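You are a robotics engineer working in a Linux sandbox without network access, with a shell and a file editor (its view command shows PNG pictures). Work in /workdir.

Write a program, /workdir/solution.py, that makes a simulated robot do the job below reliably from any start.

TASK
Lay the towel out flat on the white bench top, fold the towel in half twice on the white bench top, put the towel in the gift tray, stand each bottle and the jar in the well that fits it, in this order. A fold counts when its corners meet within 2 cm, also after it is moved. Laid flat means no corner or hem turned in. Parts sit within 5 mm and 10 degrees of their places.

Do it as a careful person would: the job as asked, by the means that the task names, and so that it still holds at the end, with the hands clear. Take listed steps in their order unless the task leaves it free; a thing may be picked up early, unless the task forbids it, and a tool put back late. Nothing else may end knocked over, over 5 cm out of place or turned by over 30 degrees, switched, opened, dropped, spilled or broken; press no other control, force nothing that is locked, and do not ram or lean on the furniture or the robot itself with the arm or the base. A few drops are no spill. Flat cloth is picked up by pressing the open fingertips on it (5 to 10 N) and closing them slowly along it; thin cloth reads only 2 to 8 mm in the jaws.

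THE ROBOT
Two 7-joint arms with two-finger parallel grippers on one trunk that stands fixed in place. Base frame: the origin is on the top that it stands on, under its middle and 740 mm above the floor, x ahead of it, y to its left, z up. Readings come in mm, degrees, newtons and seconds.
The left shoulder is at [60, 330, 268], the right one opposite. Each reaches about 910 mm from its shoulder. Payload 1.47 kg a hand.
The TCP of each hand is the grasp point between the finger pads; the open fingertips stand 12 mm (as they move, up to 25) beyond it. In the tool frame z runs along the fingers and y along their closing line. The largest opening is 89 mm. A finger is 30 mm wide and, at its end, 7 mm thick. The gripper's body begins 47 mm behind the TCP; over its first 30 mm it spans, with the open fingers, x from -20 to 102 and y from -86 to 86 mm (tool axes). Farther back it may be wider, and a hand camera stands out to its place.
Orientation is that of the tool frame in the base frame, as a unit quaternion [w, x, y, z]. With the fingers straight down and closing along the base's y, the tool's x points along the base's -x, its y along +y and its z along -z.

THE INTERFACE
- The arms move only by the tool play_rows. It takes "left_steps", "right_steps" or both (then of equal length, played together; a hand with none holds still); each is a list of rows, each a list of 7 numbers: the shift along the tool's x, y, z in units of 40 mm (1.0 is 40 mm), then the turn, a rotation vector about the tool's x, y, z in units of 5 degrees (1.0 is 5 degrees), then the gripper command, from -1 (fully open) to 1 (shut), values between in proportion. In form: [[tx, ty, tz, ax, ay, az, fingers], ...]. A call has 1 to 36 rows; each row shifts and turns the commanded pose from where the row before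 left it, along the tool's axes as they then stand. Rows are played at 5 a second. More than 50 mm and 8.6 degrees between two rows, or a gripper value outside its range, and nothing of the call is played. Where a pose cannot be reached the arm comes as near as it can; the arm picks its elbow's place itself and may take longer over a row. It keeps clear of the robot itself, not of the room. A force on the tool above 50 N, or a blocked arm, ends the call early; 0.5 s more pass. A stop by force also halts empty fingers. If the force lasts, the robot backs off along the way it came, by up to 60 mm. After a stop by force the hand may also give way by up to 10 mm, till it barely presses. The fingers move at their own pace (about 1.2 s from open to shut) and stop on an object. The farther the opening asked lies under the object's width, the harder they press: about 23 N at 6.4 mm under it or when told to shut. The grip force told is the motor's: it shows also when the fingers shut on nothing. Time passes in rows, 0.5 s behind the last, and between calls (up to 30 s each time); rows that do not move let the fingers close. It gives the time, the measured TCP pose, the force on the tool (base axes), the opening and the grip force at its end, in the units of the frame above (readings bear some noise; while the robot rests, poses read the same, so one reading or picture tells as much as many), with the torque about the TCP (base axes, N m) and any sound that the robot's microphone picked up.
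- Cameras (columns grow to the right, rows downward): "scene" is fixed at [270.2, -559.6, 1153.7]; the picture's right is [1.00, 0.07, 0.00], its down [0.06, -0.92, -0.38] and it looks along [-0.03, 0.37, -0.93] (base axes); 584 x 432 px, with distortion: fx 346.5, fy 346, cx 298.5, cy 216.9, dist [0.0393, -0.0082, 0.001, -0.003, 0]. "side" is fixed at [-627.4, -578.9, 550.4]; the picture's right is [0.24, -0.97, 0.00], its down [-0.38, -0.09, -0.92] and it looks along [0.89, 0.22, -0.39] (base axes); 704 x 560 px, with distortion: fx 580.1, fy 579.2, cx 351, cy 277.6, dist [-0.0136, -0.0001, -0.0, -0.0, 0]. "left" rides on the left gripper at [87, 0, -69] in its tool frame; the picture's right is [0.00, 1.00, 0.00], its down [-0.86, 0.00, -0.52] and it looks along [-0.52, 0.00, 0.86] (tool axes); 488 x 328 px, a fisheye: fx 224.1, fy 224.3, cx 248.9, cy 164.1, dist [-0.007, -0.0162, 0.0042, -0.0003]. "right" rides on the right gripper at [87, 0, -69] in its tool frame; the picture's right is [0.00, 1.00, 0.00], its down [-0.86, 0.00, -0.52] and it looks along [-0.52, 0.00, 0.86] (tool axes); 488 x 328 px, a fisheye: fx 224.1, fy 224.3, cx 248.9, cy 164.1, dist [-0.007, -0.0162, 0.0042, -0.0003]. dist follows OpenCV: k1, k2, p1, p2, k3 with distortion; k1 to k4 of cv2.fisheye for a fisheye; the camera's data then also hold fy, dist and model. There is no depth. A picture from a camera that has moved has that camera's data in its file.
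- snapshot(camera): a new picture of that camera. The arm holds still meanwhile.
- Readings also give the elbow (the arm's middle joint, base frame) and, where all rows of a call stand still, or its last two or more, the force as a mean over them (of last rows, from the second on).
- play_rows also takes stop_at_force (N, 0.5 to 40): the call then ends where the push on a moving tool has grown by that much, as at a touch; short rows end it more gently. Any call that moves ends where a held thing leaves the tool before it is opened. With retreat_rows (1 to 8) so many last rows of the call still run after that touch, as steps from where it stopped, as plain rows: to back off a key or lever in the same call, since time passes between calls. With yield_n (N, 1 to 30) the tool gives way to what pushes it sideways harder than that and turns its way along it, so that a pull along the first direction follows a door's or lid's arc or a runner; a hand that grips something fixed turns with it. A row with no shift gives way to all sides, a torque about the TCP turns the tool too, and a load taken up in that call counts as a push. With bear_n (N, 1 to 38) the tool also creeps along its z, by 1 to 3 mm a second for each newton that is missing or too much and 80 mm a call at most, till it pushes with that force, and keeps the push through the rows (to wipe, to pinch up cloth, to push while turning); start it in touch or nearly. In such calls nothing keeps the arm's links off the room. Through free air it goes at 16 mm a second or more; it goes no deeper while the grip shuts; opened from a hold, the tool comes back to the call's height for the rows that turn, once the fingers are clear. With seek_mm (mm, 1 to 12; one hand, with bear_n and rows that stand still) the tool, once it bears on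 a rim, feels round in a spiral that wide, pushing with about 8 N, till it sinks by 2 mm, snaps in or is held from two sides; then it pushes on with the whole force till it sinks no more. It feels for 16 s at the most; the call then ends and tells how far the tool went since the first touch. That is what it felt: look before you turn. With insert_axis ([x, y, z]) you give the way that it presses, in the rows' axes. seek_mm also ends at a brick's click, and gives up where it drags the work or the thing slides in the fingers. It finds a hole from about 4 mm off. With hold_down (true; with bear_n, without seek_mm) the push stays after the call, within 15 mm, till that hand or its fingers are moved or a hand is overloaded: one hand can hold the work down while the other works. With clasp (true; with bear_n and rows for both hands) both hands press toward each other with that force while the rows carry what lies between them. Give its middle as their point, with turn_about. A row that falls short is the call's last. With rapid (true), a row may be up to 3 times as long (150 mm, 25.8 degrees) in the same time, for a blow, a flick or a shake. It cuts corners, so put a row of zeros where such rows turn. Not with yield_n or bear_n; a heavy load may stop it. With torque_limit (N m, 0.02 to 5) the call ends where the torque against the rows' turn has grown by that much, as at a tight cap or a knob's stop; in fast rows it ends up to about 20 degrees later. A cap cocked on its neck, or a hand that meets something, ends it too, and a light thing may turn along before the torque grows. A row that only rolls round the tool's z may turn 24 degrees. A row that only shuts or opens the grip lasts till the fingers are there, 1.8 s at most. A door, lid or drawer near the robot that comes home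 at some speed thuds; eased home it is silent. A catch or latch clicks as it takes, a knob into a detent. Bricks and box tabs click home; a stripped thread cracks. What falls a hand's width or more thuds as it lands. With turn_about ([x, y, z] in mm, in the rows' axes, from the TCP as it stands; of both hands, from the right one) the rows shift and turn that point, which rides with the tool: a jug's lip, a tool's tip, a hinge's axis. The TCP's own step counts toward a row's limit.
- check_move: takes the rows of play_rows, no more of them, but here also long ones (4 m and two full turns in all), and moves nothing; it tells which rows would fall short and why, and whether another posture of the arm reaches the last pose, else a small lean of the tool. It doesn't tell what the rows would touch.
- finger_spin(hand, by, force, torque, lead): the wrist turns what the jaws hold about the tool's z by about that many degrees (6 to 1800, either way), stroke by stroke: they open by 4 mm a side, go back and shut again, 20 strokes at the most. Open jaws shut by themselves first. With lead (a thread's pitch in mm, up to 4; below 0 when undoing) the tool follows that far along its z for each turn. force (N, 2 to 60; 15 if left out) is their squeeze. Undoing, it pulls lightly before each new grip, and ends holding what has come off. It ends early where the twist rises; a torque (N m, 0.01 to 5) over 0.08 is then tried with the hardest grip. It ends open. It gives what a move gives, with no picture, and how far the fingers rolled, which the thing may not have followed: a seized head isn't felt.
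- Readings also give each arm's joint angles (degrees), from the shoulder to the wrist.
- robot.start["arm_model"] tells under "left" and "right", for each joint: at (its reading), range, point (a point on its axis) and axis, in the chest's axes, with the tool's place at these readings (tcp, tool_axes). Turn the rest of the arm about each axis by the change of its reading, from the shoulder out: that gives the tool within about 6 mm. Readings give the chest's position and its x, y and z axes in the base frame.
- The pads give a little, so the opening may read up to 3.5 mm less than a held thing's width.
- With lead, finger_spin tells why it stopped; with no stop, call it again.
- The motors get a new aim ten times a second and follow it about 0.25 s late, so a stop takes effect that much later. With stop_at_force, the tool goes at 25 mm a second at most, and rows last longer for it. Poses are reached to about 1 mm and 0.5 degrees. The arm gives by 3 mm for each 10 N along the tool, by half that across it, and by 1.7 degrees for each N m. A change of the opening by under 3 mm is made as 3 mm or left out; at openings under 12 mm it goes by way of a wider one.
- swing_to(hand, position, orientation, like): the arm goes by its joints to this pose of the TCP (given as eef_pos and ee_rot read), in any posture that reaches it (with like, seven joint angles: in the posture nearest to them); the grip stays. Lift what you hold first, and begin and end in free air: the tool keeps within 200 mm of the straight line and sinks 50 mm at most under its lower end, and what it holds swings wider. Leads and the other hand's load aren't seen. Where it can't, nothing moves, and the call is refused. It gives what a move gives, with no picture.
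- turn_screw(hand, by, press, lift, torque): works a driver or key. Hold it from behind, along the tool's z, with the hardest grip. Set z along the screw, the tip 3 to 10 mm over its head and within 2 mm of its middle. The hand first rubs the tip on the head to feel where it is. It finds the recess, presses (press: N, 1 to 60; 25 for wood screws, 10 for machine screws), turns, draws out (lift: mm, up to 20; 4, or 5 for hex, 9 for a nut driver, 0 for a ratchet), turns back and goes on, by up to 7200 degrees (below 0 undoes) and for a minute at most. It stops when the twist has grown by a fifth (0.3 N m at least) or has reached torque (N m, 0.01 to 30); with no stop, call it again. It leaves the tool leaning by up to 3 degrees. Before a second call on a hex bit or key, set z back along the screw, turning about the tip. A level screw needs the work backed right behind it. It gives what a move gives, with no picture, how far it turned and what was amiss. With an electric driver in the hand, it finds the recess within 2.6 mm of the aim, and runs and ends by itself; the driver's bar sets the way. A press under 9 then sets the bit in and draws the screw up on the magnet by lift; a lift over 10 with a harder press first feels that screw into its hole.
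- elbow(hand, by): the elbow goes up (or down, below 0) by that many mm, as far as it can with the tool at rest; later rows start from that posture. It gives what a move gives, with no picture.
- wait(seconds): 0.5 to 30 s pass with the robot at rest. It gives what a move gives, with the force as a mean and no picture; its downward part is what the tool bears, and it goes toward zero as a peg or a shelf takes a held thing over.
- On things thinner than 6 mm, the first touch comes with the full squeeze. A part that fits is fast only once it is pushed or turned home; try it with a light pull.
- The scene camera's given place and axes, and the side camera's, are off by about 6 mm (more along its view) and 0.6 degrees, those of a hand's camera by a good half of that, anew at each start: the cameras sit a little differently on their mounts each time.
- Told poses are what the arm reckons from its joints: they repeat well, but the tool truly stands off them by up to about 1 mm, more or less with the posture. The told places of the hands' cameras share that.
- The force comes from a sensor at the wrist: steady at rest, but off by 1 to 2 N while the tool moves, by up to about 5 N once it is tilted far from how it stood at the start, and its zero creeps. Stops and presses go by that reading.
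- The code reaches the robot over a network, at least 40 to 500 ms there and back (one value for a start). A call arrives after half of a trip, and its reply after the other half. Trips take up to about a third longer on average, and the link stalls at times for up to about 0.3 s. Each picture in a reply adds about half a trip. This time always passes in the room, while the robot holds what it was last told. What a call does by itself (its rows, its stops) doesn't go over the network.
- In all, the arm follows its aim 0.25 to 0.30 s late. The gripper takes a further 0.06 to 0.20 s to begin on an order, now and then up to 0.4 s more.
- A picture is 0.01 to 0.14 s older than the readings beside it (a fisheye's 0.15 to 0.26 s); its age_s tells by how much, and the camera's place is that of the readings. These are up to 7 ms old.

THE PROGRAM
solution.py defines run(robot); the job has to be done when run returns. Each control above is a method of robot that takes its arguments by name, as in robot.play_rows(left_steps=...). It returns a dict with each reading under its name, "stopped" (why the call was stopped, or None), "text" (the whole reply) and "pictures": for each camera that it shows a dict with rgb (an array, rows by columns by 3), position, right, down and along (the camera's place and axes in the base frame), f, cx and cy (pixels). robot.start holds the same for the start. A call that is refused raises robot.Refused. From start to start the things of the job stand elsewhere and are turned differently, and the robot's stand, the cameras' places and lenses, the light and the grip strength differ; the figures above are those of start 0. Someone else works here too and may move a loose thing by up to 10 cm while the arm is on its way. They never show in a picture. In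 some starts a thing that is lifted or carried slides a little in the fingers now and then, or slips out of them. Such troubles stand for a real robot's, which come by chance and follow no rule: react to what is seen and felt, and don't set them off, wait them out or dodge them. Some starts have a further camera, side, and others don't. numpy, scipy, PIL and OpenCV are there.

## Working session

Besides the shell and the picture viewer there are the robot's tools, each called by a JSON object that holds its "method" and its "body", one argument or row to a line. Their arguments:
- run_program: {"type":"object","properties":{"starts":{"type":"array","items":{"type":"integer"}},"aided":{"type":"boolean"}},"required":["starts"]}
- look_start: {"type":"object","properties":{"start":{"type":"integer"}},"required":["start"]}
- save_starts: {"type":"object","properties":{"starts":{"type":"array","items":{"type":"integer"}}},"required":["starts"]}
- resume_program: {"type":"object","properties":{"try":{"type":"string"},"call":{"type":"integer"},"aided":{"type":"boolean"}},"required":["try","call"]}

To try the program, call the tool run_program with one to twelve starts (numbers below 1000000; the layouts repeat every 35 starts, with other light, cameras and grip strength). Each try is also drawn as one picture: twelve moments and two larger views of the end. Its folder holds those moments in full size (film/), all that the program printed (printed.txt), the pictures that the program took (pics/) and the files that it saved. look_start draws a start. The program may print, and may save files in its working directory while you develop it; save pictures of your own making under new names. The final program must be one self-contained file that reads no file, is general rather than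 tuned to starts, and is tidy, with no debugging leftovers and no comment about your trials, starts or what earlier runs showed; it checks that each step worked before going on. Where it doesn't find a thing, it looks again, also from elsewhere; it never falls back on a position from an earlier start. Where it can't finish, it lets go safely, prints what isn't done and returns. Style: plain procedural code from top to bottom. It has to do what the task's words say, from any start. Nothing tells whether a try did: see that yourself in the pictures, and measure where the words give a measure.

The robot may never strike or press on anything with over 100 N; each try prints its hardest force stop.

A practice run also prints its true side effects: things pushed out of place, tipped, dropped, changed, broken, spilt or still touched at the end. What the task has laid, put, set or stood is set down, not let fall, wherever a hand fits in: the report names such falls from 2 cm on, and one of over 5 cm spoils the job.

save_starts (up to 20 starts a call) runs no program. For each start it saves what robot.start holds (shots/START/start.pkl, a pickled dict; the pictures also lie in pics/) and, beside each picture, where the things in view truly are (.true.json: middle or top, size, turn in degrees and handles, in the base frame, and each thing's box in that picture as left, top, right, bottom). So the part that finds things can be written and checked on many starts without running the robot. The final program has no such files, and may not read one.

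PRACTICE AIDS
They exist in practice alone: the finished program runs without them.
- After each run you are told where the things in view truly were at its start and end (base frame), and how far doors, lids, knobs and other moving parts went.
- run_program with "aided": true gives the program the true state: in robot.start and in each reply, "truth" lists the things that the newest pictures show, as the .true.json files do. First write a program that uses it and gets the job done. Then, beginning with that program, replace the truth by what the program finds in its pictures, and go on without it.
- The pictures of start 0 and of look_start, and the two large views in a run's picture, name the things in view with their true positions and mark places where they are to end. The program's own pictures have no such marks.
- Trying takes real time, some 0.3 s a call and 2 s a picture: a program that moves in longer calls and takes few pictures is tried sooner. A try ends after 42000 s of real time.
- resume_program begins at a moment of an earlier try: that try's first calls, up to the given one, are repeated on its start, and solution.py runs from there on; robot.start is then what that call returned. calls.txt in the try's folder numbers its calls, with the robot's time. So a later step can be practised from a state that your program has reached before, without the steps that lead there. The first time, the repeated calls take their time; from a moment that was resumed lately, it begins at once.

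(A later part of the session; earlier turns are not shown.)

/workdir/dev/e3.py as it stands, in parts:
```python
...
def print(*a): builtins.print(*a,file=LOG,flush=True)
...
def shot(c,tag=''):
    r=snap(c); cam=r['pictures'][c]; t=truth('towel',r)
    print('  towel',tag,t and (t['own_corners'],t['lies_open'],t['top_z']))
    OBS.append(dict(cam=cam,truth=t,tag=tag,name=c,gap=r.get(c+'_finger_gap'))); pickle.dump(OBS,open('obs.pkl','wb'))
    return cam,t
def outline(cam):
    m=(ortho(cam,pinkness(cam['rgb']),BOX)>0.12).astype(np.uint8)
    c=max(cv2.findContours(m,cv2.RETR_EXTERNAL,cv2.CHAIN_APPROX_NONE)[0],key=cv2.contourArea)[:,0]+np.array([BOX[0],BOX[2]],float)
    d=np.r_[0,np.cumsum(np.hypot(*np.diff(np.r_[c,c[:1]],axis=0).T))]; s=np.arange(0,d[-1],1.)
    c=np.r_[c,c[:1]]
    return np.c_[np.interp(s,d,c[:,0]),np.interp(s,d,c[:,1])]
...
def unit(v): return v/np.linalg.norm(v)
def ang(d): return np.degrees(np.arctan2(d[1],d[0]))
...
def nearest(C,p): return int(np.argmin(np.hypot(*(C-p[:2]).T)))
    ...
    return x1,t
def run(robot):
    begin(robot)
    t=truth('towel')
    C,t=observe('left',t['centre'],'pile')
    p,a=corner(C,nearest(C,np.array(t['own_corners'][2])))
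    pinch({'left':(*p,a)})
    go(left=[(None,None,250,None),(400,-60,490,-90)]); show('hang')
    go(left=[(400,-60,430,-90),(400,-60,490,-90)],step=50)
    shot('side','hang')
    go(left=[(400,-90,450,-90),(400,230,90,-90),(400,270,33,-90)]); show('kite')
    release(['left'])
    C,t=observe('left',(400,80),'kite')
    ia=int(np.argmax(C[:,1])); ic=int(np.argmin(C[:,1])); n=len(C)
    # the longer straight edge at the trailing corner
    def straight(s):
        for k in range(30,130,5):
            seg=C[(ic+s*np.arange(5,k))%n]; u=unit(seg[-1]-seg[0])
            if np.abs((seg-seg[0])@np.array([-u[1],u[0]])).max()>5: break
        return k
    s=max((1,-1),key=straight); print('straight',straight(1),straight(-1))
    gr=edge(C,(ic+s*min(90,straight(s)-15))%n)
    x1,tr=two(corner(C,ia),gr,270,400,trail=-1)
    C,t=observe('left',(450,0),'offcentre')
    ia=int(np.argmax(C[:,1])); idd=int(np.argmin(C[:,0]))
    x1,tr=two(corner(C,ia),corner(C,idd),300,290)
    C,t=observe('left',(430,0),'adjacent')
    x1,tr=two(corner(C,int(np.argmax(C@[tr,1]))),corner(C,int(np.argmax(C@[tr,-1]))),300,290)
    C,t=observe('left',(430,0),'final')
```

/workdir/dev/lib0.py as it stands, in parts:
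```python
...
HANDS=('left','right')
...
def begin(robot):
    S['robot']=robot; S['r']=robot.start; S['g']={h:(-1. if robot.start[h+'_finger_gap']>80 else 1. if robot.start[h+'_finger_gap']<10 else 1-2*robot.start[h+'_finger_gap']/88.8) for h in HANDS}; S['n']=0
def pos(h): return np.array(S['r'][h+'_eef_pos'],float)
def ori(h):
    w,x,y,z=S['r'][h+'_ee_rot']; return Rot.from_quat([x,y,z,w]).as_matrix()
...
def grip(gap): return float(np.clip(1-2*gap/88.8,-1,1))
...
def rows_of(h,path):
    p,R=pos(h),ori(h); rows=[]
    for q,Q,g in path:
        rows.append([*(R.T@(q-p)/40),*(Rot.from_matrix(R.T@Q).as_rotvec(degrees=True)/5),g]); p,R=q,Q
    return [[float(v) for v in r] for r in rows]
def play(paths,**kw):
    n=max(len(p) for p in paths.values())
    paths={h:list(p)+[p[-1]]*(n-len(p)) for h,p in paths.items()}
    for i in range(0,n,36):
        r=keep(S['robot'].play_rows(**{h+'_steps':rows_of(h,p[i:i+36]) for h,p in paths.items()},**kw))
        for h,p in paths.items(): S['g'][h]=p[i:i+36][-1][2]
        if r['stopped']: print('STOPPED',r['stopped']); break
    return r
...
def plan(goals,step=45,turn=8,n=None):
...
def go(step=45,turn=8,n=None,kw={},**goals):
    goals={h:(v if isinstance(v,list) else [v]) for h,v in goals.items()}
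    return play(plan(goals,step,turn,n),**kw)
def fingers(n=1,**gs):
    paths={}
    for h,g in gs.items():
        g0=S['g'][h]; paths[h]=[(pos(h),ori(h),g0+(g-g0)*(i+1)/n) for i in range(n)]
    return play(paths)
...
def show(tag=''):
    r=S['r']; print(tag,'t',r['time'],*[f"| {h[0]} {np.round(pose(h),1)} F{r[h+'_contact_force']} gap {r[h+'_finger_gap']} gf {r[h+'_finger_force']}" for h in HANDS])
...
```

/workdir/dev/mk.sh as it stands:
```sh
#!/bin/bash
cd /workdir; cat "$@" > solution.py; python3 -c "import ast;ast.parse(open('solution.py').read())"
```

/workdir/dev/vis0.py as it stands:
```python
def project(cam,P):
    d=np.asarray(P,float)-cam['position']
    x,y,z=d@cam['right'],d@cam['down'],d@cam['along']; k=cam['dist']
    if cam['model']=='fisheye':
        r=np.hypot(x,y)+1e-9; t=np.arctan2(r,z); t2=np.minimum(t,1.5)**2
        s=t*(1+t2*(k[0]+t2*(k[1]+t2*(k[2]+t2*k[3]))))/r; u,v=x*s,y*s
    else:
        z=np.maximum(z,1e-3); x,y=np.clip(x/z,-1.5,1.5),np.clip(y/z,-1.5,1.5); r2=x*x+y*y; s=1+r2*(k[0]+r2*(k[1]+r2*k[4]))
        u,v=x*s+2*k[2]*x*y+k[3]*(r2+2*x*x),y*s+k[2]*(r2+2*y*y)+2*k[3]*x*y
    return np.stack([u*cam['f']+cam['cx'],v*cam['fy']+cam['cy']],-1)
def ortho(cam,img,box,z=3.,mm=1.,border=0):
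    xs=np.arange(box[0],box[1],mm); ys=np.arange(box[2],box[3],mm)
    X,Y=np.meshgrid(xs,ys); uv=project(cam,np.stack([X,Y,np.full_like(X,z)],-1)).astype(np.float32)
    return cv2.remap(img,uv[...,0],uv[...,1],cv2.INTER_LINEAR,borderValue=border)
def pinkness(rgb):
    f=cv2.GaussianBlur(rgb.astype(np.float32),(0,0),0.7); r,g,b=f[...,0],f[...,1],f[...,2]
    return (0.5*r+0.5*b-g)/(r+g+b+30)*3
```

```bash
cd /workdir; ls runs/005_start18; cut -c1-230 runs/005_start18/log.txt | sed 's/\.0,/,/g; s/\.0\]/]/g' | head -50
```

```text
calls.txt
film
film.png
log.txt
obs.pkl
pics
printed.txt
solution.py
  towel pile ([[316, -106, 3], [412, -27, 4], [231, 84, 3], [283, -158, 18]], 0.3, 81.0)
pinched t 18.5 | l [245.8  70.4  30.9 -30.    0.1  -0.1] F[-0.7, -0.6, 6.9] gap 7.5 gf 9.8 | r [ 299.7 -379.6  401.2   -0.     0.3    0.1] F[0.1, 0, 0] gap 88.7 gf 0.0
hang t 22.1 | l [400.2 -59.7 485.5 -90.2  -0.2  -0.1] F[-0.5, 0.3, -0.4] gap 6.5 gf 6.5 | r [ 299.8 -379.6  401.2   -0.     0.3    0.1] F[-0.1, 0.2, -0.2] gap 88.7 gf 0.0
  towel hang ([[346, -62, 16], [395, -180, 123], [401, -31, 449], [455, -30, 233]], 0.1, 480.0)
kite t 27.4 | l [397.7 270.3  34.5 -89.9  -0.   -0.3] F[0.1, -0.5, 1.5] gap 6.5 gf 6.1 | r [ 299.9 -379.4  401.1   -0.     0.3    0.1] F[-0.2, 0, -0.2] gap 88.7 gf 0.1
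  towel kite ([[363, -63, 4], [557, -78, 3], [386, 302, 13], [447, 88, 3]], 0.51, 46.0)
straight 35 80
pinched t 52.0 | l [390.6 287.3  27.8 -87.5  -0.1   0.4] F[-0.8, 0.6, 6.9] gap 6.8 gf 7.1 | r [400.3 -79.9  36.4 103.8   0.2  -0.7] F[-0.1, 0, 7] gap 9.5 gf 20.0
  towel held ([[365, -58, 4], [548, -80, 3], [388, 296, 19], [447, 88, 3]], 0.49, 32.0)
  towel held ([[365, -58, 4], [548, -80, 3], [388, 296, 19], [447, 88, 3]], 0.49, 32.0)
hang t 55.0 | l [270.7 172.1 322.3 -89.1  -0.4  -0.4] F[0, -0.2, -0.3] gap 6.5 gf 6.6 | r [ 271.2 -174.5  323.   102.1   -0.     0.6] F[0, 0.5, -0.6] gap 7.5 gf 14.9
STOPPED stopped in row 5 (right hand): the force on the tool changed by as much as was asked; the commanded pose now lies on the row's line, as far along as the tool got
stretch t 57.3 | l [270.8 204.2 324.  -89.    0.1  -0.2] F[0, -1.2, -0.3] gap 6.5 gf 5.8 | r [ 269.9 -204.   324.7  102.2    0.3    0.2] F[-0.1, 1.7, -0.4] gap 7.5 gf 15.3
  towel hang ([[249, -183, 187], [285, -173, 152], [269, 213, 316], [284, -1, 152]], 0.16, 320.0)
laid t 60.6 | l [591.  201.5  33.8 -89.   -0.1   0.2] F[0.2, -1, 0] gap 6.5 gf 6.3 | r [ 593.3 -202.4   39.7  102.2   -0.     0. ] F[-3.6, 1.2, 10.7] gap 8.5 gf 16.6
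  towel laid ([[488, -196, 16], [465, -183, 5], [589, 210, 26], [429, 6, 3]], 0.41, 35.0)
  towel offcentre ([[478, -194, 12], [459, -177, 5], [601, 200, 16], [430, 3, 3]], 0.43, 34.0)
pinched t 83.5 | l [600.1 184.5  27.5 -95.8  -0.1   0.2] F[-2.2, 0.5, 6.9] gap 7.1 gf 4.8 | r [457.9   9.2  28.8   2.9   0.2   0.3] F[0, 0, 6.8] gap 0.0 gf 13.4
  towel held ([[478, -195, 12], [459, -177, 5], [601, 202, 18], [426, 7, 3]], 0.4, 34.0)
  towel held ([[478, -195, 12], [459, -177, 5], [601, 202, 18], [426, 7, 3]], 0.4, 34.0)
hang t 86.6 | l [580.6 101.9 350.5 -56.3  -0.3   0.1] F[0, 0.4, -0.6] gap 6.8 gf 4.4 | r [ 580.3 -102.7  350.7   42.3   -0.3   -0. ] F[-0.4, 0.3, -0.2] gap 0.0 gf 13.4
STOPPED stopped in row 3 (right hand): the force on the tool changed by as much as was asked; the commanded pose now lies on the row's line, as far along as the tool got
stretch t 88.2 | l [580.5 118.  351.8 -56.5  -0.4   0. ] F[-0.1, 0.6, -0.8] gap 6.8 gf 3.7 | r [ 580.7 -118.1  350.9   42.2   -0.3   -0.1] F[-0.4, 0.3, 0] gap 0.0 gf 13.0
  towel hang ([[507, -29, 11], [491, -5, 5], [571, 130, 343], [618, 120, 101]], 0.18, 344.0)
laid t 91.6 | l [269.9 111.9  33.6 -55.9   0.3   0.2] F[0.7, 0.5, 1] gap 6.8 gf 3.9 | r [ 269.6 -113.    34.1   42.2    0.1    0.3] F[-0.3, 0.2, -0.3] gap 0.0 gf 13.1
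  towel laid ([[501, -46, 10], [477, -30, 4], [261, 124, 24], [395, 157, 3]], 0.33, 51.0)
  towel adjacent ([[501, -46, 10], [477, -30, 5], [237, 71, 15], [395, 157, 3]], 0.35, 51.0)
pinched t 108.5 | l [ 577.5   38.4  331.5 -128.8    1.4    0.5] F[10.5, 13.5, -0.6] gap 0.0 gf 19.1 | r [586.  -53.6 353.1 131.   -0.1  -0.8] F[-10.6, -13.1, 0.4] gap 0.0 gf 19.6
  towel held ([[501, -46, 10], [477, -30, 5], [237, 71, 15], [395, 157, 3]], 0.35, 51.0)
  towel held ([[501, -46, 10], [477, -30, 5], [237, 71, 15], [395, 157, 3]], 0.35, 51.0)
STOPPED stopped in row 5 (left hand): the force on the tool passed its limit at 264 N (the readings are from after the stop) (hand on the other arm); the commanded pose is now the measured one
hang t 111.1 | l [ 573.5   96.9   82.4 -106.4  -18.2  -19.2] F[-1.9, 6.4, -5.4] gap 0.0 gf 0.1 | r [ 594.7 -162.5  168.3  109.1  -28.3   10.9] F[-0.8, 2.7, 4.9] gap 0.0 gf 18.9
stretch t 130.3 | l [ 270.2  160.1  355.1 -157.     0.2   -0.2] F[0, 0.2, -0.5] gap 0.0 gf 0.1 | r [ 270.2 -161.4  354.7  115.7    0.1   -0.1] F[0.3, 0.5, 0] gap 0.0 gf 20.3
  towel hang ([[501, -46, 10], [477, -30, 5], [237, 71, 15], [395, 157, 3]], 0.35, 51.0)
laid t 133.7 | l [ 591.   157.9   33.8 -157.     0.1   -0.1] F[0, 0.2, -0.3] gap 0.0 gf 0.1 | r [ 590.6 -156.1   33.2  115.7    0.1   -0.2] F[-0.3, 0.9, -0.1] gap 0.0 gf 19.6
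  towel laid ([[501, -46, 10], [477, -30, 5], [237, 71, 15], [395, 157, 3]], 0.35, 51.0)
  towel final ([[501, -46, 10], [477, -30, 5], [237, 71, 15], [395, 157, 3]], 0.35, 51.0)
```

```bash
cd /workdir; cat > tools/obsview.py <<'E'
import sys,pickle,numpy as np,cv2
exec(open('/workdir/dev/vis0.py').read())
# obsview.py out cols size tags(comma or all) run dirs...
out,cols,sz,tags=sys.argv[1],int(sys.argv[2]),int(sys.argv[3]),sys.argv[4].split(',')
tiles=[]
for d in sys.argv[5:]:
    for k,o in enumerate(pickle.load(open(d+'/obs.pkl','rb'))):
        if tags!=['all'] and o['tag'] not in tags: continue
        cam,t=o['cam'],o['truth']
        if o['tag'] in('hang','held','laid') or t is None:
            im=cam['rgb'].copy()
            if t:
                for i,c in enumerate(t['own_corners']):
                    cv2.putText(im,str(i),tuple(int(v) for v in project(cam,c)),0,0.5,(255,255,0),1)
            if t and o['tag']=='hang':
                u,v=project(cam,t['centre']); r=130; im=cv2.getRectSubPix(im,(2*r,2*r),(float(u),float(v)))
            else: im=im[:,80:408]
            im=cv2.resize(im,(sz,sz),interpolation=cv2.INTER_AREA)
        else:
            c=t['centre']; R=250; box=(c[0]-R,c[0]+R,c[1]-R,c[1]+R); mm=2*R/sz
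            im=ortho(cam,cam['rgb'],box,mm=mm)[:sz,:sz]; im=np.ascontiguousarray(im.transpose(1,0,2)[::-1,::-1])
            for i,q in enumerate(t['own_corners']):
                p=(int((box[3]-q[1])/mm),int((box[1]-q[0])/mm)); cv2.circle(im,p,2,(0,255,255),-1); cv2.putText(im,'%d:%d'%(i,q[2]),p,0,0.4,(255,255,0),1)
        cv2.putText(im,'%s #%d %s %s'%(d.rstrip('/')[-3:],k,o['tag'],t and t['lies_open']),(2,12),0,0.42,(0,0,255),1)
        tiles.append(im)
while len(tiles)%cols: tiles.append(tiles[0]*0)
cv2.imwrite(out,np.vstack([np.hstack(tiles[i:i+cols]) for i in range(0,len(tiles),cols)])[...,::-1])
E
python3 tools/obsview.py view/a.png 7 270 hang,kite,offcentre,adjacent runs/005_start16 runs/005_start18 runs/005_start27
```

```text
(no output)
```

View /workdir/view/a.png

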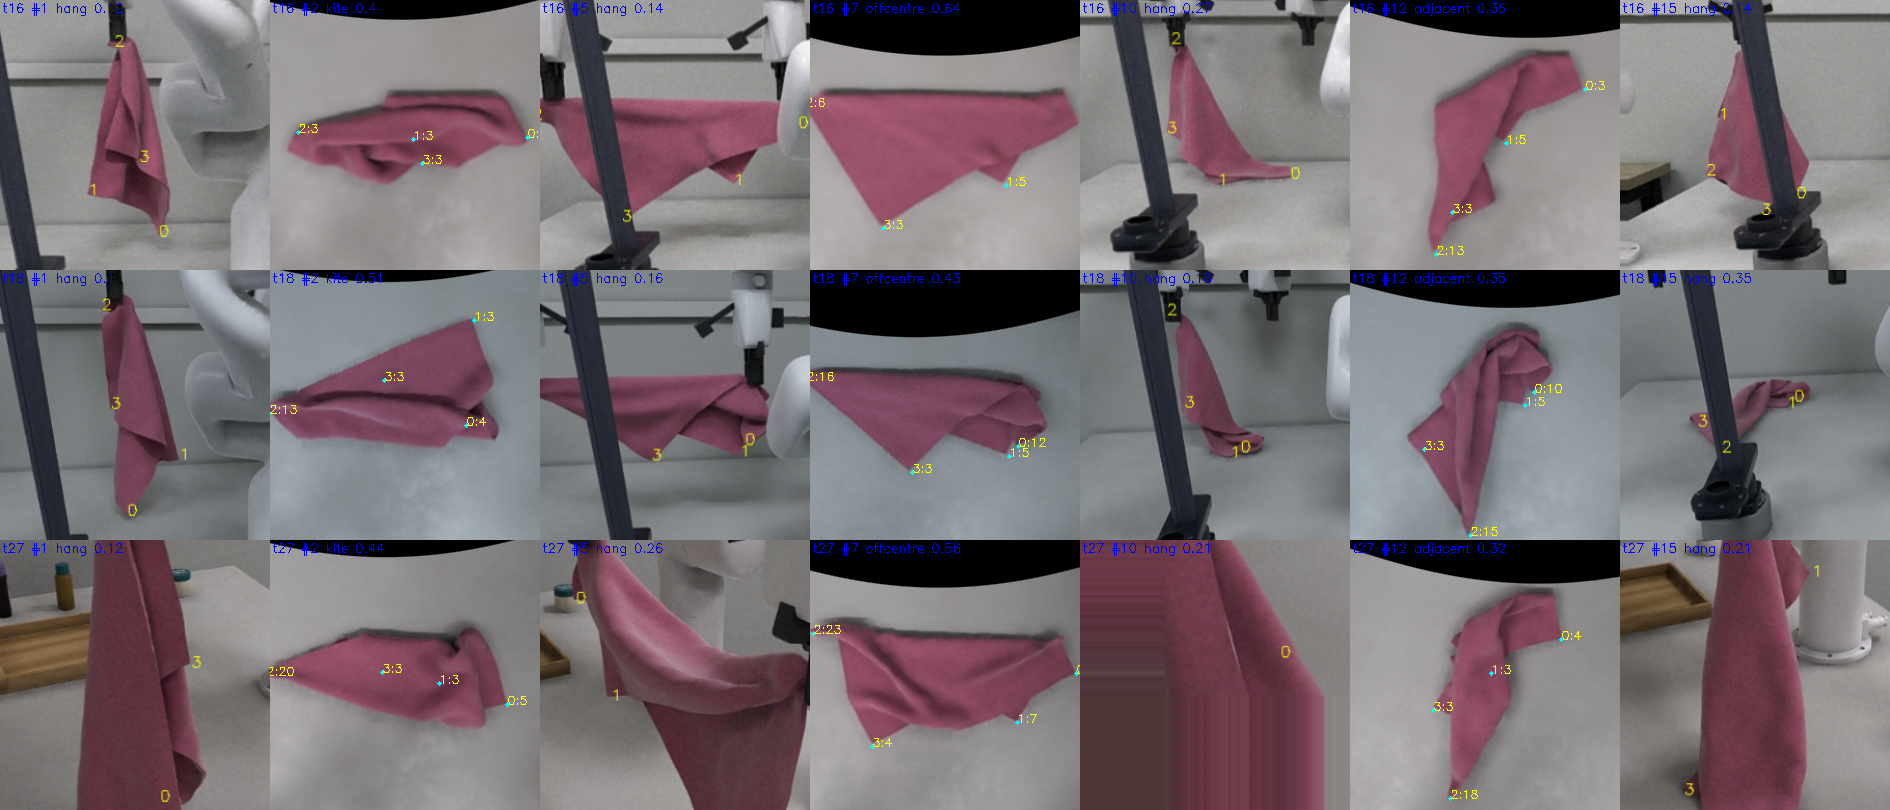

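```bash
cd /workdir; cat > /tmp/m.py <<'E'
import pickle,numpy as np,cv2,itertools,glob
exec(open('/workdir/dev/vis0.py').read())
for d in sorted(glob.glob('runs/005*')):
    O=pickle.load(open(d+'/obs.pkl','rb')); D={}
    for o in O:
        t=o['truth']
        if not t: continue
        C=np.array(t['own_corners'])
        for i,j in itertools.combinations(range(4),2): D[i,j]=max(D.get((i,j),0),round(np.linalg.norm(C[i]-C[j])))
        if o['tag'] in('offcentre','kite','adjacent'):
            a=(ortho(o['cam'],pinkness(o['cam']['rgb']),(0,800,-500,700))>0.12).sum(); print(o['tag'],a,round(a/t['lies_open']))
    print(d,D)
E
python3 /tmp/m.py; grep -h pinched runs/005_start16/log.txt runs/005_start27/log.txt | cut -c1-200;  python3 tools/obsview.py view/a.png 6 300 held runs/005_start16 runs/005_start18 runs/005_start27
```

```text
kite 47691 119228
offcentre 74874 116991
adjacent 42327 117575
runs/005_start16 {(0, 1): 248, (0, 2): 518, (0, 3): 428, (1, 2): 403, (1, 3): 253, (2, 3): 270}
kite 62276 122110
offcentre 50670 117837
adjacent 40852 116720
runs/005_start18 {(0, 1): 195, (0, 2): 438, (0, 3): 245, (1, 2): 420, (1, 3): 204, (2, 3): 270}
kite 52332 118936
offcentre 66364 118507
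adjacent 38371 119909
runs/005_start27 {(0, 1): 179, (0, 2): 492, (0, 3): 406, (1, 2): 422, (1, 3): 289, (2, 3): 263}
pinched t 19.9 | l [288.4  59.6  31.2 -81.1   0.2   0.3] F[-1.4, -1.4, 6.8] gap 8.5 gf 9.9 | r [ 299.6 -379.8  400.6    0.1    0.2    0.2] F[0.0, 0.0, -0.2] gap 88.8 gf 0.0
pinched t 50.0 | l [392.7 275.3  29.9 -72.2   0.5  -0.1] F[-0.4, 0.2, 6.9] gap 7.1 gf 7.1 | r [468.7 -98.3  31.1 130.6   0.1  -0.7] F[0.1, 0.4, 8.2] gap 6.9 gf 6.4
pinched t 82.7 | l [582.5 233.5  27.8 -95.6  -0.1   0.1] F[-1.4, -0.8, 6.9] gap 6.4 gf 4.3 | r [389.5 106.8  28.2  -7.9   0.2   0.4] F[0.4, -0.7, 7.5] gap 0.0 gf 22.2
pinched t 116.1 | l [ 524.   150.    32.3 -122.3    0.1    0.7] F[1.9, -0.2, 6.9] gap 8.5 gf 8.5 | r [610.5 -63.5  30.7 146.5  -0.1  -0.5] F[-0.4, 1.1, 7.1] gap 5.3 gf 3.2
pinched t 20.1 | l [200.9  98.3  28.5 -54.8   0.2  -0.2] F[-0.1, -0.4, 7.0] gap 6.8 gf 4.2 | r [ 299.9 -379.8  400.9    0.2    0.2   -0.1] F[0.1, 0.1, 0.0] gap 88.7 gf 0.0
pinched t 52.9 | l [413.  280.5  25.1 -78.1   0.1   0.1] F[-1.1, -0.8, 6.3] gap 4.4 gf 24.6 | r [ 434.7 -114.1   28.9  110.7   -0.2   -0.4] F[-0.2, -0.1, 6.6] gap 6.1 gf 4.7
pinched t 87.6 | l [597.7 212.6  25.2 -82.6  -0.    0. ] F[-3.4, 0.4, 7.0] gap 4.4 gf 24.6 | r [409.6 112.6  28.5 -15.6   0.1   0.4] F[1.1, -0.1, 6.8] gap 5.1 gf 2.7
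pinched t 133.2 | l [ 570.6  119.8   38.6 -138.1   -0.3   -0. ] F[-1.2, 1.6, 6.7] gap 0.0 gf 20.4 | r [621.4 -13.   32.7 139.1  -0.1  -0.3] F[0.8, -0.2, 7.9] gap 7.6 gf 23.8
```

View /workdir/view/a.png

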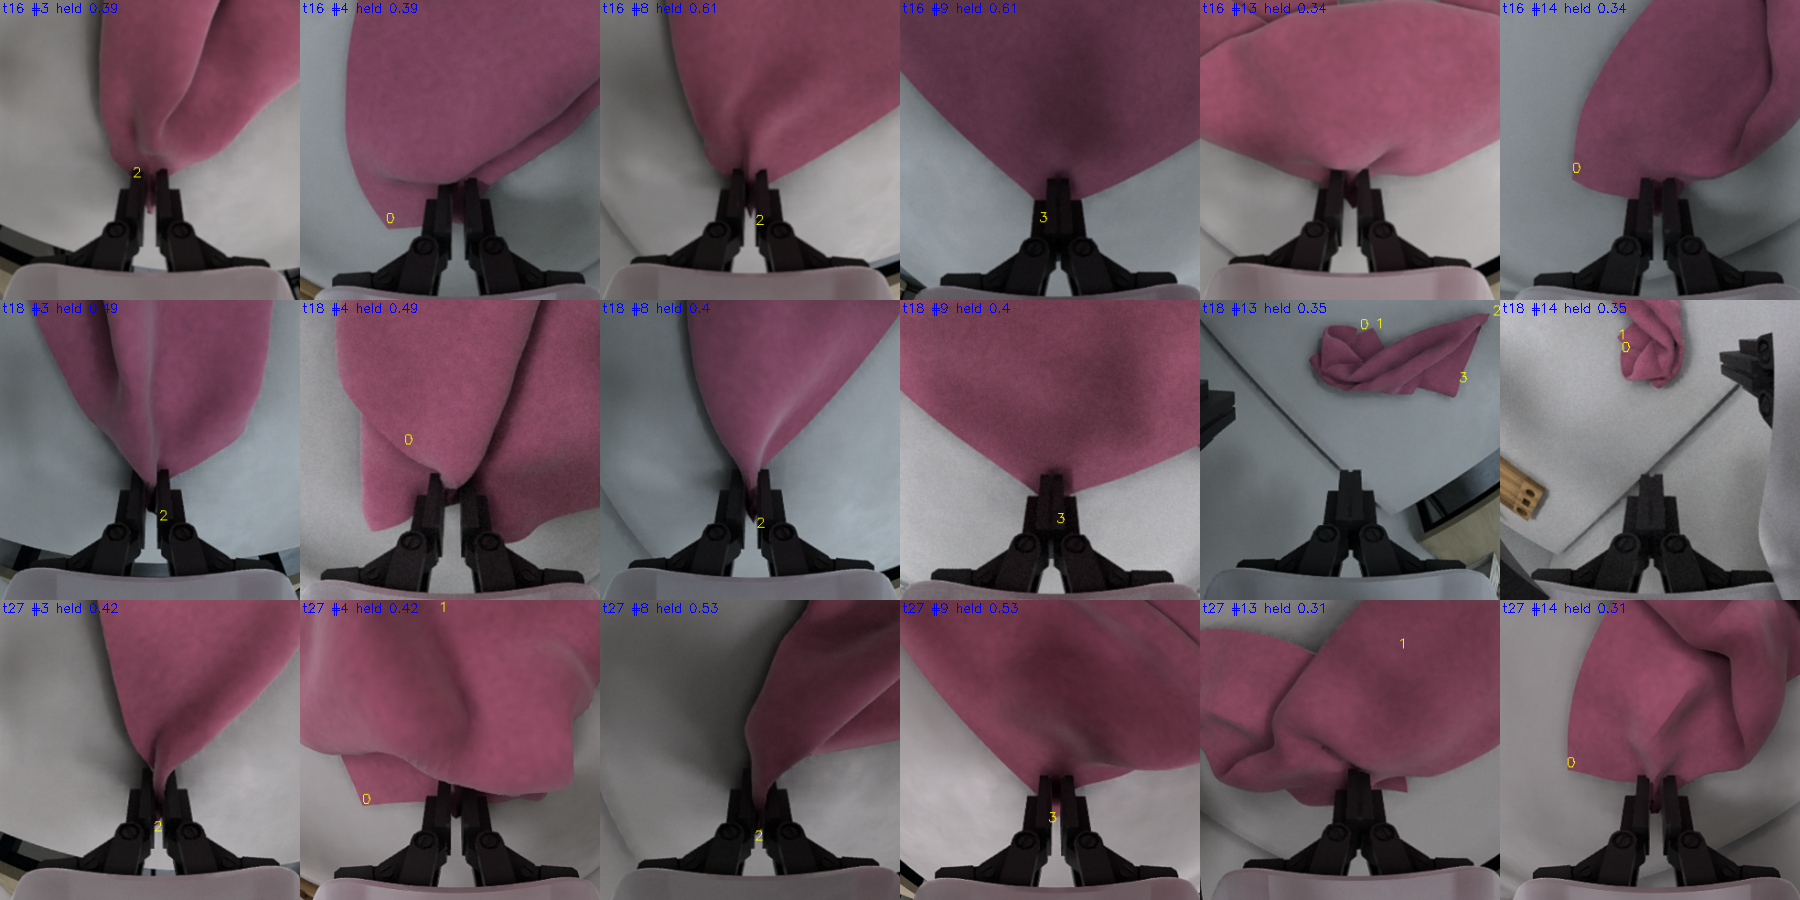

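```bash
cd /workdir
python3 - <<'E'
s=open('/workdir/dev/lib0.py').read()
s=s.replace("def play(paths,**kw):\n    n=max(len(p) for p in paths.values())\n    paths={h:list(p)+[p[-1]]*(n-len(p)) for h,p in paths.items()}\n",
'''BALLS=np.array([[0,30,0,28],[0,-30,0,28],[0,45,-60,42],[0,-45,-60,42],[0,0,-115,58],[0,0,-175,52],[0,0,-245,62],[87,0,-69,33],[62,0,-112,25]],float)
def clearance(a,b):
    A=a[0]+BALLS[:,:3]@a[1].T; B=b[0]+BALLS[:,:3]@b[1].T
    return (np.linalg.norm(A[:,None]-B[None],axis=2)-BALLS[:,3,None]-BALLS[None,:,3]).min()
def play(paths,**kw):
    n=max(len(p) for p in paths.values())
    paths={h:list(p)+[p[-1]]*(n-len(p)) for h,p in paths.items()}
    both=[paths.get(h,[(pos(h),ori(h))]*n) for h in HANDS]
    c=min(clearance(a,b) for a,b in zip(*both))
    if c<10: raise RuntimeError('hands too close %.0f'%c)
''')
open('/workdir/dev/lib0.py','w').write(s)
s=open('/workdir/dev/e3.py').read()
open('/workdir/dev/h0.py','w').write(s[:s.index('def run(robot)')])
E
grep -n snapshot runs/005_start16/calls.txt | head -9 | tail -3; sed -n 26,32p runs/005_start16/calls.txt
cat > dev/e4.py <<'E'
def pinch2(h,p,yaw,gap,force,n,roll=0):
    go(**{h:[(*p,90,yaw,0,roll,grip(gap)),(*p,34,yaw,0,roll)]})
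    P=(pos(h),ori(h))
    play({h:[(*P,grip(gap))]*5+[(*P,g) for g in np.linspace(grip(gap),1,n)]+[(*P,1)]*2},bear_n=force); show('pinched')
def run(robot):
    begin(robot)
    go(left=(400,330,250,-90,45,0,-1),right=(330,0,250,0))
    cam,t=shot('right','top')
    for name,along,inset,lat,turn,gap,force,n in [('ridge50',0,25,0,0,50,7,10),('straddle',0,15,0,0,70,7,12),('tip',0,16,0,90,46,7,10),('edge',1,15,25,90,44,7,10),('ridge36slow',0,25,0,0,36,10,18)]:
        C=outline(cam); c=np.array(t['own_corners'][3]); i=nearest(C,c); N=len(C)
        e1,e2=unit(C[(i+70)%N]-C[(i+10)%N]),unit(C[(i-70)%N]-C[(i-10)%N])
        if e1[1]>e2[1]: e1,e2=e2,e1
        b=unit(e1+e2)
        if along: p=c[:2]+e1*lat+e2*inset; yaw=ang(e1)
        else: p=c[:2]+b*inset; yaw=ang(b)+turn
        print(name,p,yaw)
        pinch2('right',p,yaw,gap,force,n); shot('right','held'); z=pos('right')[2]
        q=p+b*40
        go(right=(*q,140,yaw),left=(q[0],q[1]+190,130,-90,60,0,-1)); show('lifted'); shot('left','held')
        go(right=[(*(p-b*5),z+6,yaw)]); fingers(n=4,right=grip(gap))
        go(right=[(*p,120,yaw),(c[0]+40,c[1],200,0,0,0,-1)],left=[(400,330,250,-90,45,0,-1)])
        cam,t=shot('right','held')
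E
dev/mk.sh dev/lib0.py dev/vis0.py dev/h0.py dev/e4.py
```

```text
23:23 58.3 s snapshot
27:27 66.2 s snapshot
31:31 82.7 s snapshot
26 66.1 s play_rows
27 66.2 s snapshot
28 70.2 s play_rows
29 73.5 s play_rows
30 82.7 s play_rows
31 82.7 s snapshot
32 82.8 s snapshot
```

{"method": "resume_program", "body": {
  "try": "005_start16",
  "call": 27,
  "aided": true
}}

```text
start 16: the program ran to its end; ended at 159 s after 47 calls; force stops 0; side effects: none; picture: runs/006_start16/film.png
truly, at the start (base frame, mm): towel middle [377.0, -36.0, 20.0], its own corners [[394.0, -100.0, 3.0], [470.0, -2.0, 3.0], [277.0, 62.0, 3.0], [370.0, -157.0, 21.0]], 33% lying open; white bench top top [320.0, -250.0, 0.0], turned -90.0 degrees; tray top [328.0, -600.0, 5.0], turned -90.0 degrees; round conditioner bottle middle [473.0, -796.0, 44.0], turned 88.0 degrees; small shampoo bottle middle [266.0, -814.0, 51.0], turned 71.0 degrees; small mask jar middle [90.0, -712.0, 23.0], turned -76.0 degrees; gift tray middle [360.0, -600.0, 13.0], turned -90.0 degrees
truly, at the end (base frame, mm): towel middle [508.0, 1.0, 6.0], its own corners [[535.0, -249.0, 3.0], [433.0, -117.0, 5.0], [533.0, 254.0, 8.0], [312.0, 108.0, 3.0]], 68% lying open; white bench top top [320.0, -250.0, 0.0], turned -90.0 degrees; tray top [328.0, -600.0, 5.0], turned -90.0 degrees; round conditioner bottle middle [473.0, -796.0, 44.0], turned 88.0 degrees; small shampoo bottle middle [266.0, -814.0, 51.0], turned 71.0 degrees; small mask jar middle [90.0, -712.0, 23.0], turned -76.0 degrees
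```

```bash
cd /workdir; D=$(ls -d runs/* | tail -1); echo $D; grep -v towel $D/log.txt | sed 's/| l .* | r/r/' | cut -c1-150; grep towel $D/log.txt | sed -n '1~3p' | cut -c1-150; python3 tools/obsview.py view/a.png 6 300 held $D
```

```text
runs/006_start16
ridge50 [384.6 104.3] -10.801160047427976
pinched t 82.5 r [385.9 106.4  28.3 -10.4   0.4   0.2] F[-0.8, -0.5, 6.9] gap 6.0 gf 4.9
lifted t 84.0 r [423.5  93.7 135.  -11.1  -0.3  -0. ] F[0.0, -0.1, -0.5] gap 5.5 gf 4.9
straddle [363.7 106.9] -11.87150030316332
STOPPED stopped in row 7 (right hand): the held thing left the tool; the commanded pose is now the measured one
pinched t 93.7 r [363.7 108.4  20.8 -11.6   0.1   0. ] F[0.0, 0.2, 0.0] gap 63.2 gf 0.1
lifted t 95.1 r [402.8  99.2 139.9 -11.8   0.1  -0.1] F[-0.1, 0.2, -0.4] gap 0.0 gf 16.1
tip [367.5 111.8] 74.94164627951567
pinched t 114.5 r [369.9 113.2  28.3  74.9   0.1  -0.1] F[1.9, -0.2, 6.7] gap 6.4 gf 4.7
lifted t 116.0 r [403.5 100.5 135.5  75.3   0.1   0.1] F[0.0, 0.2, -0.3] gap 6.0 gf 3.9
edge [361.6 105.8] -59.728609377150235
pinched t 136.2 r [364.4 108.1  28.3 -59.9  -0.4   0.7] F[1.5, 0.7, 7.0] gap 6.4 gf 11.3
lifted t 137.7 r [398.2  94.3 134.3 -59.7   0.5  -0.8] F[-0.1, 0.1, -0.3] gap 4.8 gf 27.8
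ridge36slow [339.6 101.3] -10.832269862907028
STOPPED stopped in row 21 (right hand): the held thing left the tool; the commanded pose is now the measured one
pinched t 151.6 r [340.2 104.   29.5 -10.4   0.1   0.5] F[-0.4, -0.6, 3.0] gap 3.9 gf 0.8
lifted t 153.0 r [378.9  93.4 138.7 -10.7   0.1   0.2] F[0.2, 0.1, -0.1] gap 0.0 gf 23.0
  towel top ([[554.0, -261.0, 3.0], [440.0, -118.0, 5.0], [586.0, 256.0, 6.0], [360.0, 109.0, 3.0]], 0.64, 21.0)
  towel held ([[553.0, -259.0, 3.0], [439.0, -118.0, 5.0], [568.0, 252.0, 7.0], [349.0, 110.0, 4.0]], 0.64, 20.0)
  towel held ([[553.0, -259.0, 3.0], [439.0, -118.0, 5.0], [570.0, 253.0, 7.0], [352.0, 116.0, 3.0]], 0.65, 20.0)
  towel held ([[545.0, -252.0, 3.0], [438.0, -118.0, 5.0], [561.0, 255.0, 8.0], [336.0, 120.0, 3.0]], 0.67, 19.0)
  towel held ([[545.0, -251.0, 3.0], [435.0, -119.0, 5.0], [533.0, 253.0, 8.0], [315.0, 106.0, 3.0]], 0.68, 20.0)
  towel held ([[535.0, -249.0, 3.0], [433.0, -117.0, 5.0], [533.0, 254.0, 8.0], [312.0, 108.0, 3.0]], 0.68, 20.0)
```

View /workdir/view/a.png

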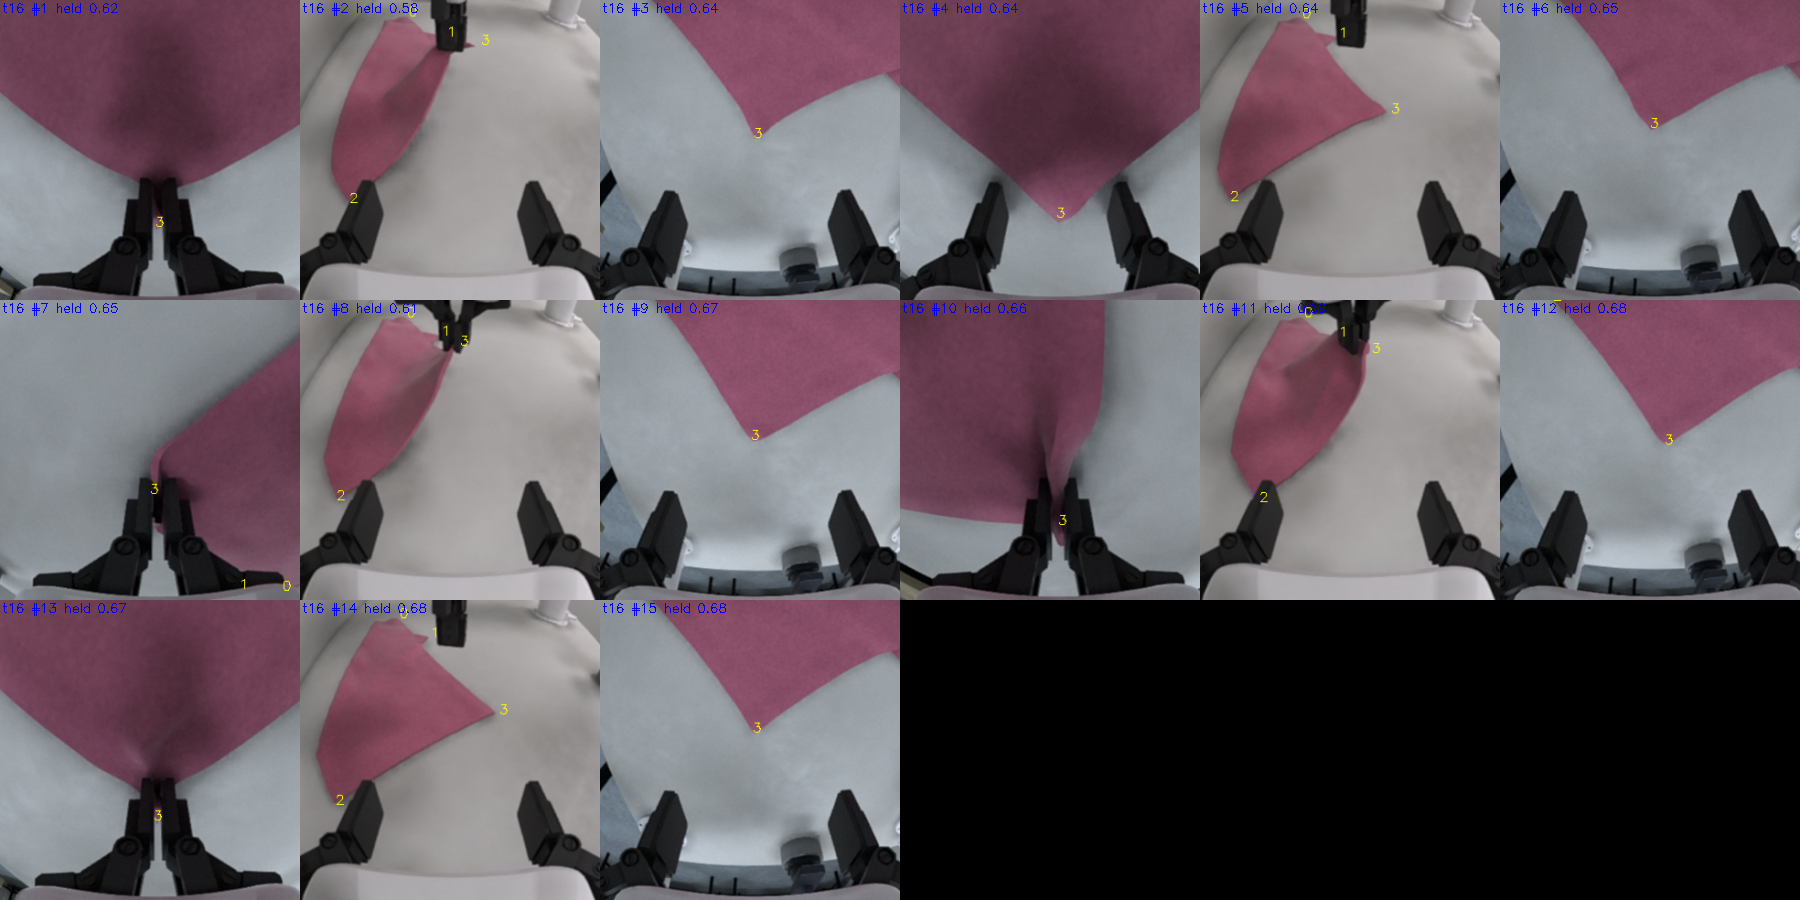

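```bash
cd /workdir
cat > dev/e5.py <<'E'
def run(robot):
    begin(robot)
    go(left=(400,250,350,0),right=(400,-350,350,0))
    def ok(h,goal):
        rows=rows_of(h,plan({h:[goal]},step=200,turn=40)[h])
        r=robot.check_move(**{h+'_steps':rows}); return r
    r=ok('left',(300,250,30,0)); print({k:v for k,v in r.items() if k!='pictures'})
    r=ok('left',(200,300,30,0)); print({k:v for k,v in r.items() if k!='pictures'})
    for z in (28,150,300,480,600):
        for yaw in (0,90,-150):
            out=[]
            for rad in (140,170,200,230,260):
                t=ok('left',(60+rad*0.94,330-rad*0.34,z,yaw))['text']; out.append('%d:%s'%(rad,'x' if 'short' in t else 'ok'))
            print(z,yaw,out)
    for z,rads in ((28,(700,715,730)),(330,(620,640,660)),(480,(500,520,540)),(600,(330,360,390))):
        print(z,[(rad,'short' in ok('left',(60+rad*0.94,330-rad*0.34,z,0))['text']) for rad in rads])
E
dev/mk.sh dev/lib0.py dev/vis0.py dev/h0.py dev/e5.py
cat > /tmp/m.py <<'E'
import pickle,numpy as np,cv2,json,glob
exec(open('/workdir/dev/vis0.py').read())
T=[]
for d in sorted(glob.glob('runs/005*')):
    for o in pickle.load(open(d+'/obs.pkl','rb')):
        if o['tag'] in('offcentre','adjacent'):
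            c=o['truth']['centre']; im=ortho(o['cam'],o['cam']['rgb'],(c[0]-200,c[0]+200,c[1]-290,c[1]+290))[:580,:400].transpose(1,0,2)[::-1,::-1].astype(float)
            T.append(np.clip((im/np.percentile(im[...,1],85)-0.3)*330,0,255).astype(np.uint8))
cv2.imwrite('view/a.png',np.vstack([np.hstack(T[0::2]),np.hstack(T[1::2])])[...,::-1])
for s in (9,13,21,25,26,28,34,11,19):
    t=[t for t in json.load(open(f'shots/{s}/pics/000_scene.true.json'))['things'] if t['name']=='towel'][0]; print(s,np.int32(t['own_corners']).tolist())
E
python3 /tmp/m.py
```

```text
9 [[236, -47, 3], [250, 94, 3], [53, 80, 4], [234, -90, 17]]
13 [[312, 445, 3], [397, 529, 3], [220, 607, 3], [284, 377, 14]]
21 [[190, -4, 3], [268, 86, 4], [72, 144, 3], [147, -74, 6]]
25 [[295, 395, 3], [364, 497, 3], [184, 542, 3], [302, 379, 49]]
26 [[190, 25, 3], [286, 105, 3], [106, 186, 3], [159, -34, 14]]
28 [[341, -143, 3], [403, -37, 3], [157, -15, 4], [335, -211, 9]]
34 [[198, 91, 3], [144, 203, 4], [-9, 67, 3], [240, 44, 23]]
11 [[343, 174, 3], [371, 303, 3], [135, 247, 5], [367, 141, 28]]
19 [[292, 345, 3], [353, 453, 4], [109, 484, 4], [290, 306, 27]]
```

{"method": "run_program", "body": {
  "starts": [16],
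  "aided": true
}}

```text
start 16: the program ran to its end; ended at 10 s after 90 calls; force stops 0; side effects: none; picture: runs/007_start16/film.png
truly, at the start (base frame, mm): towel middle [377.0, -36.0, 20.0], its own corners [[394.0, -100.0, 3.0], [470.0, -2.0, 3.0], [277.0, 62.0, 3.0], [370.0, -157.0, 21.0]], 33% lying open; white bench top top [320.0, -250.0, 0.0], turned -90.0 degrees; tray top [328.0, -600.0, 5.0], turned -90.0 degrees; round conditioner bottle middle [473.0, -796.0, 44.0], turned 88.0 degrees; small shampoo bottle middle [266.0, -814.0, 51.0], turned 71.0 degrees; small mask jar middle [90.0, -712.0, 23.0], turned -76.0 degrees; gift tray middle [360.0, -600.0, 13.0], turned -90.0 degrees
truly, at the end (base frame, mm): towel middle [377.0, -36.0, 20.0], its own corners [[394.0, -100.0, 3.0], [470.0, -2.0, 3.0], [277.0, 62.0, 3.0], [370.0, -157.0, 21.0]], 33% lying open; white bench top top [320.0, -250.0, 0.0], turned -90.0 degrees; tray top [328.0, -600.0, 5.0], turned -90.0 degrees; round conditioner bottle middle [473.0, -796.0, 44.0], turned 88.0 degrees; small shampoo bottle middle [266.0, -814.0, 51.0], turned 71.0 degrees; small mask jar middle [90.0, -712.0, 23.0], turned -76.0 degrees; gift tray middle [360.0, -600.0, 13.0], turned -90.0 degrees
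```

```bash
cd /workdir; D=$(ls -d runs/* | tail -1); cut -c1-700 $D/log.txt
```

```text
{'stopped': None, 'text': 'every row is in reach', 'every row is in reach': '', 'truth': [{'name': 'towel', 'centre': [377.0, -36.0, 20.0], 'corners': [[259.0, 75.0, 5.0], [341.0, -152.0, 3.0], [445.0, -107.0, 3.0], [465.0, 36.0, 4.0]], 'top_z': 70.0, 'own_corners': [[394.0, -100.0, 3.0], [470.0, -2.0, 3.0], [277.0, 62.0, 3.0], [370.0, -157.0, 21.0]], 'lies_open': 0.33}, {'name': 'white bench top', 'top': [320.0, -250.0, 0.0], 'size': [1280.0, 800.0], 'yaw': -90.0}, {'name': 'tray', 'top': [328.0, -600.0, 5.0], 'size': [193.0, 274.0], 'yaw': -90.0}, {'name': 'round conditioner bottle', 'centre': [473.0, -796.0, 44.0], 'size': [32.0, 32.0, 88.0], 'yaw': 88.0, 'tilt': 0, 'foot_top_z': [0.0, 88
{'stopped': None, 'text': 'left hand would fall short: row 2 (row 2: joint 2, 4 at its end (1 is at the shoulder); short by 37.0 mm and 0.0 degrees; another posture of the arm reaches the last pose)', 'left hand would fall short': 'row 2 (row 2: joint 2, 4 at its end (1 is at the shoulder); short by 37.0 mm and 0.0 degrees; another posture of the arm reaches the last pose)', 'truth': [{'name': 'towel', 'centre': [377.0, -36.0, 20.0], 'corners': [[259.0, 75.0, 5.0], [341.0, -152.0, 3.0], [445.0, -107.0, 3.0], [465.0, 36.0, 4.0]], 'top_z': 70.0, 'own_corners': [[394.0, -100.0, 3.0], [470.0, -2.0, 3.0], [277.0, 62.0, 3.0], [370.0, -157.0, 21.0]], 'lies_open': 0.33}, {'name': 'white bench top', 
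28 0 ['140:x', '170:x', '200:ok', '230:ok', '260:ok']
28 90 ['140:x', '170:x', '200:ok', '230:ok', '260:ok']
28 -150 ['140:x', '170:x', '200:ok', '230:ok', '260:ok']
150 0 ['140:ok', '170:ok', '200:ok', '230:ok', '260:ok']
150 90 ['140:ok', '170:ok', '200:ok', '230:ok', '260:ok']
150 -150 ['140:ok', '170:ok', '200:ok', '230:ok', '260:ok']
300 0 ['140:ok', '170:ok', '200:ok', '230:ok', '260:ok']
300 90 ['140:ok', '170:ok', '200:ok', '230:ok', '260:ok']
300 -150 ['140:ok', '170:ok', '200:ok', '230:ok', '260:ok']
480 0 ['140:ok', '170:ok', '200:ok', '230:ok', '260:ok']
480 90 ['140:ok', '170:ok', '200:ok', '230:ok', '260:ok']
480 -150 ['140:ok', '170:ok', '200:ok', '230:ok', '260:ok']
600 0 ['140:ok', '170:ok', '200:ok', '230:ok', '260:ok']
600 90 ['140:ok', '170:ok', '200:ok', '230:ok', '260:ok']
600 -150 ['140:ok', '170:ok', '200:ok', '230:ok', '260:ok']
28 [(700, False), (715, False), (730, True)]
330 [(620, False), (640, False), (660, True)]
480 [(500, False), (520, False), (540, False)]
600 [(330, False), (360, False), (390, True)]
```

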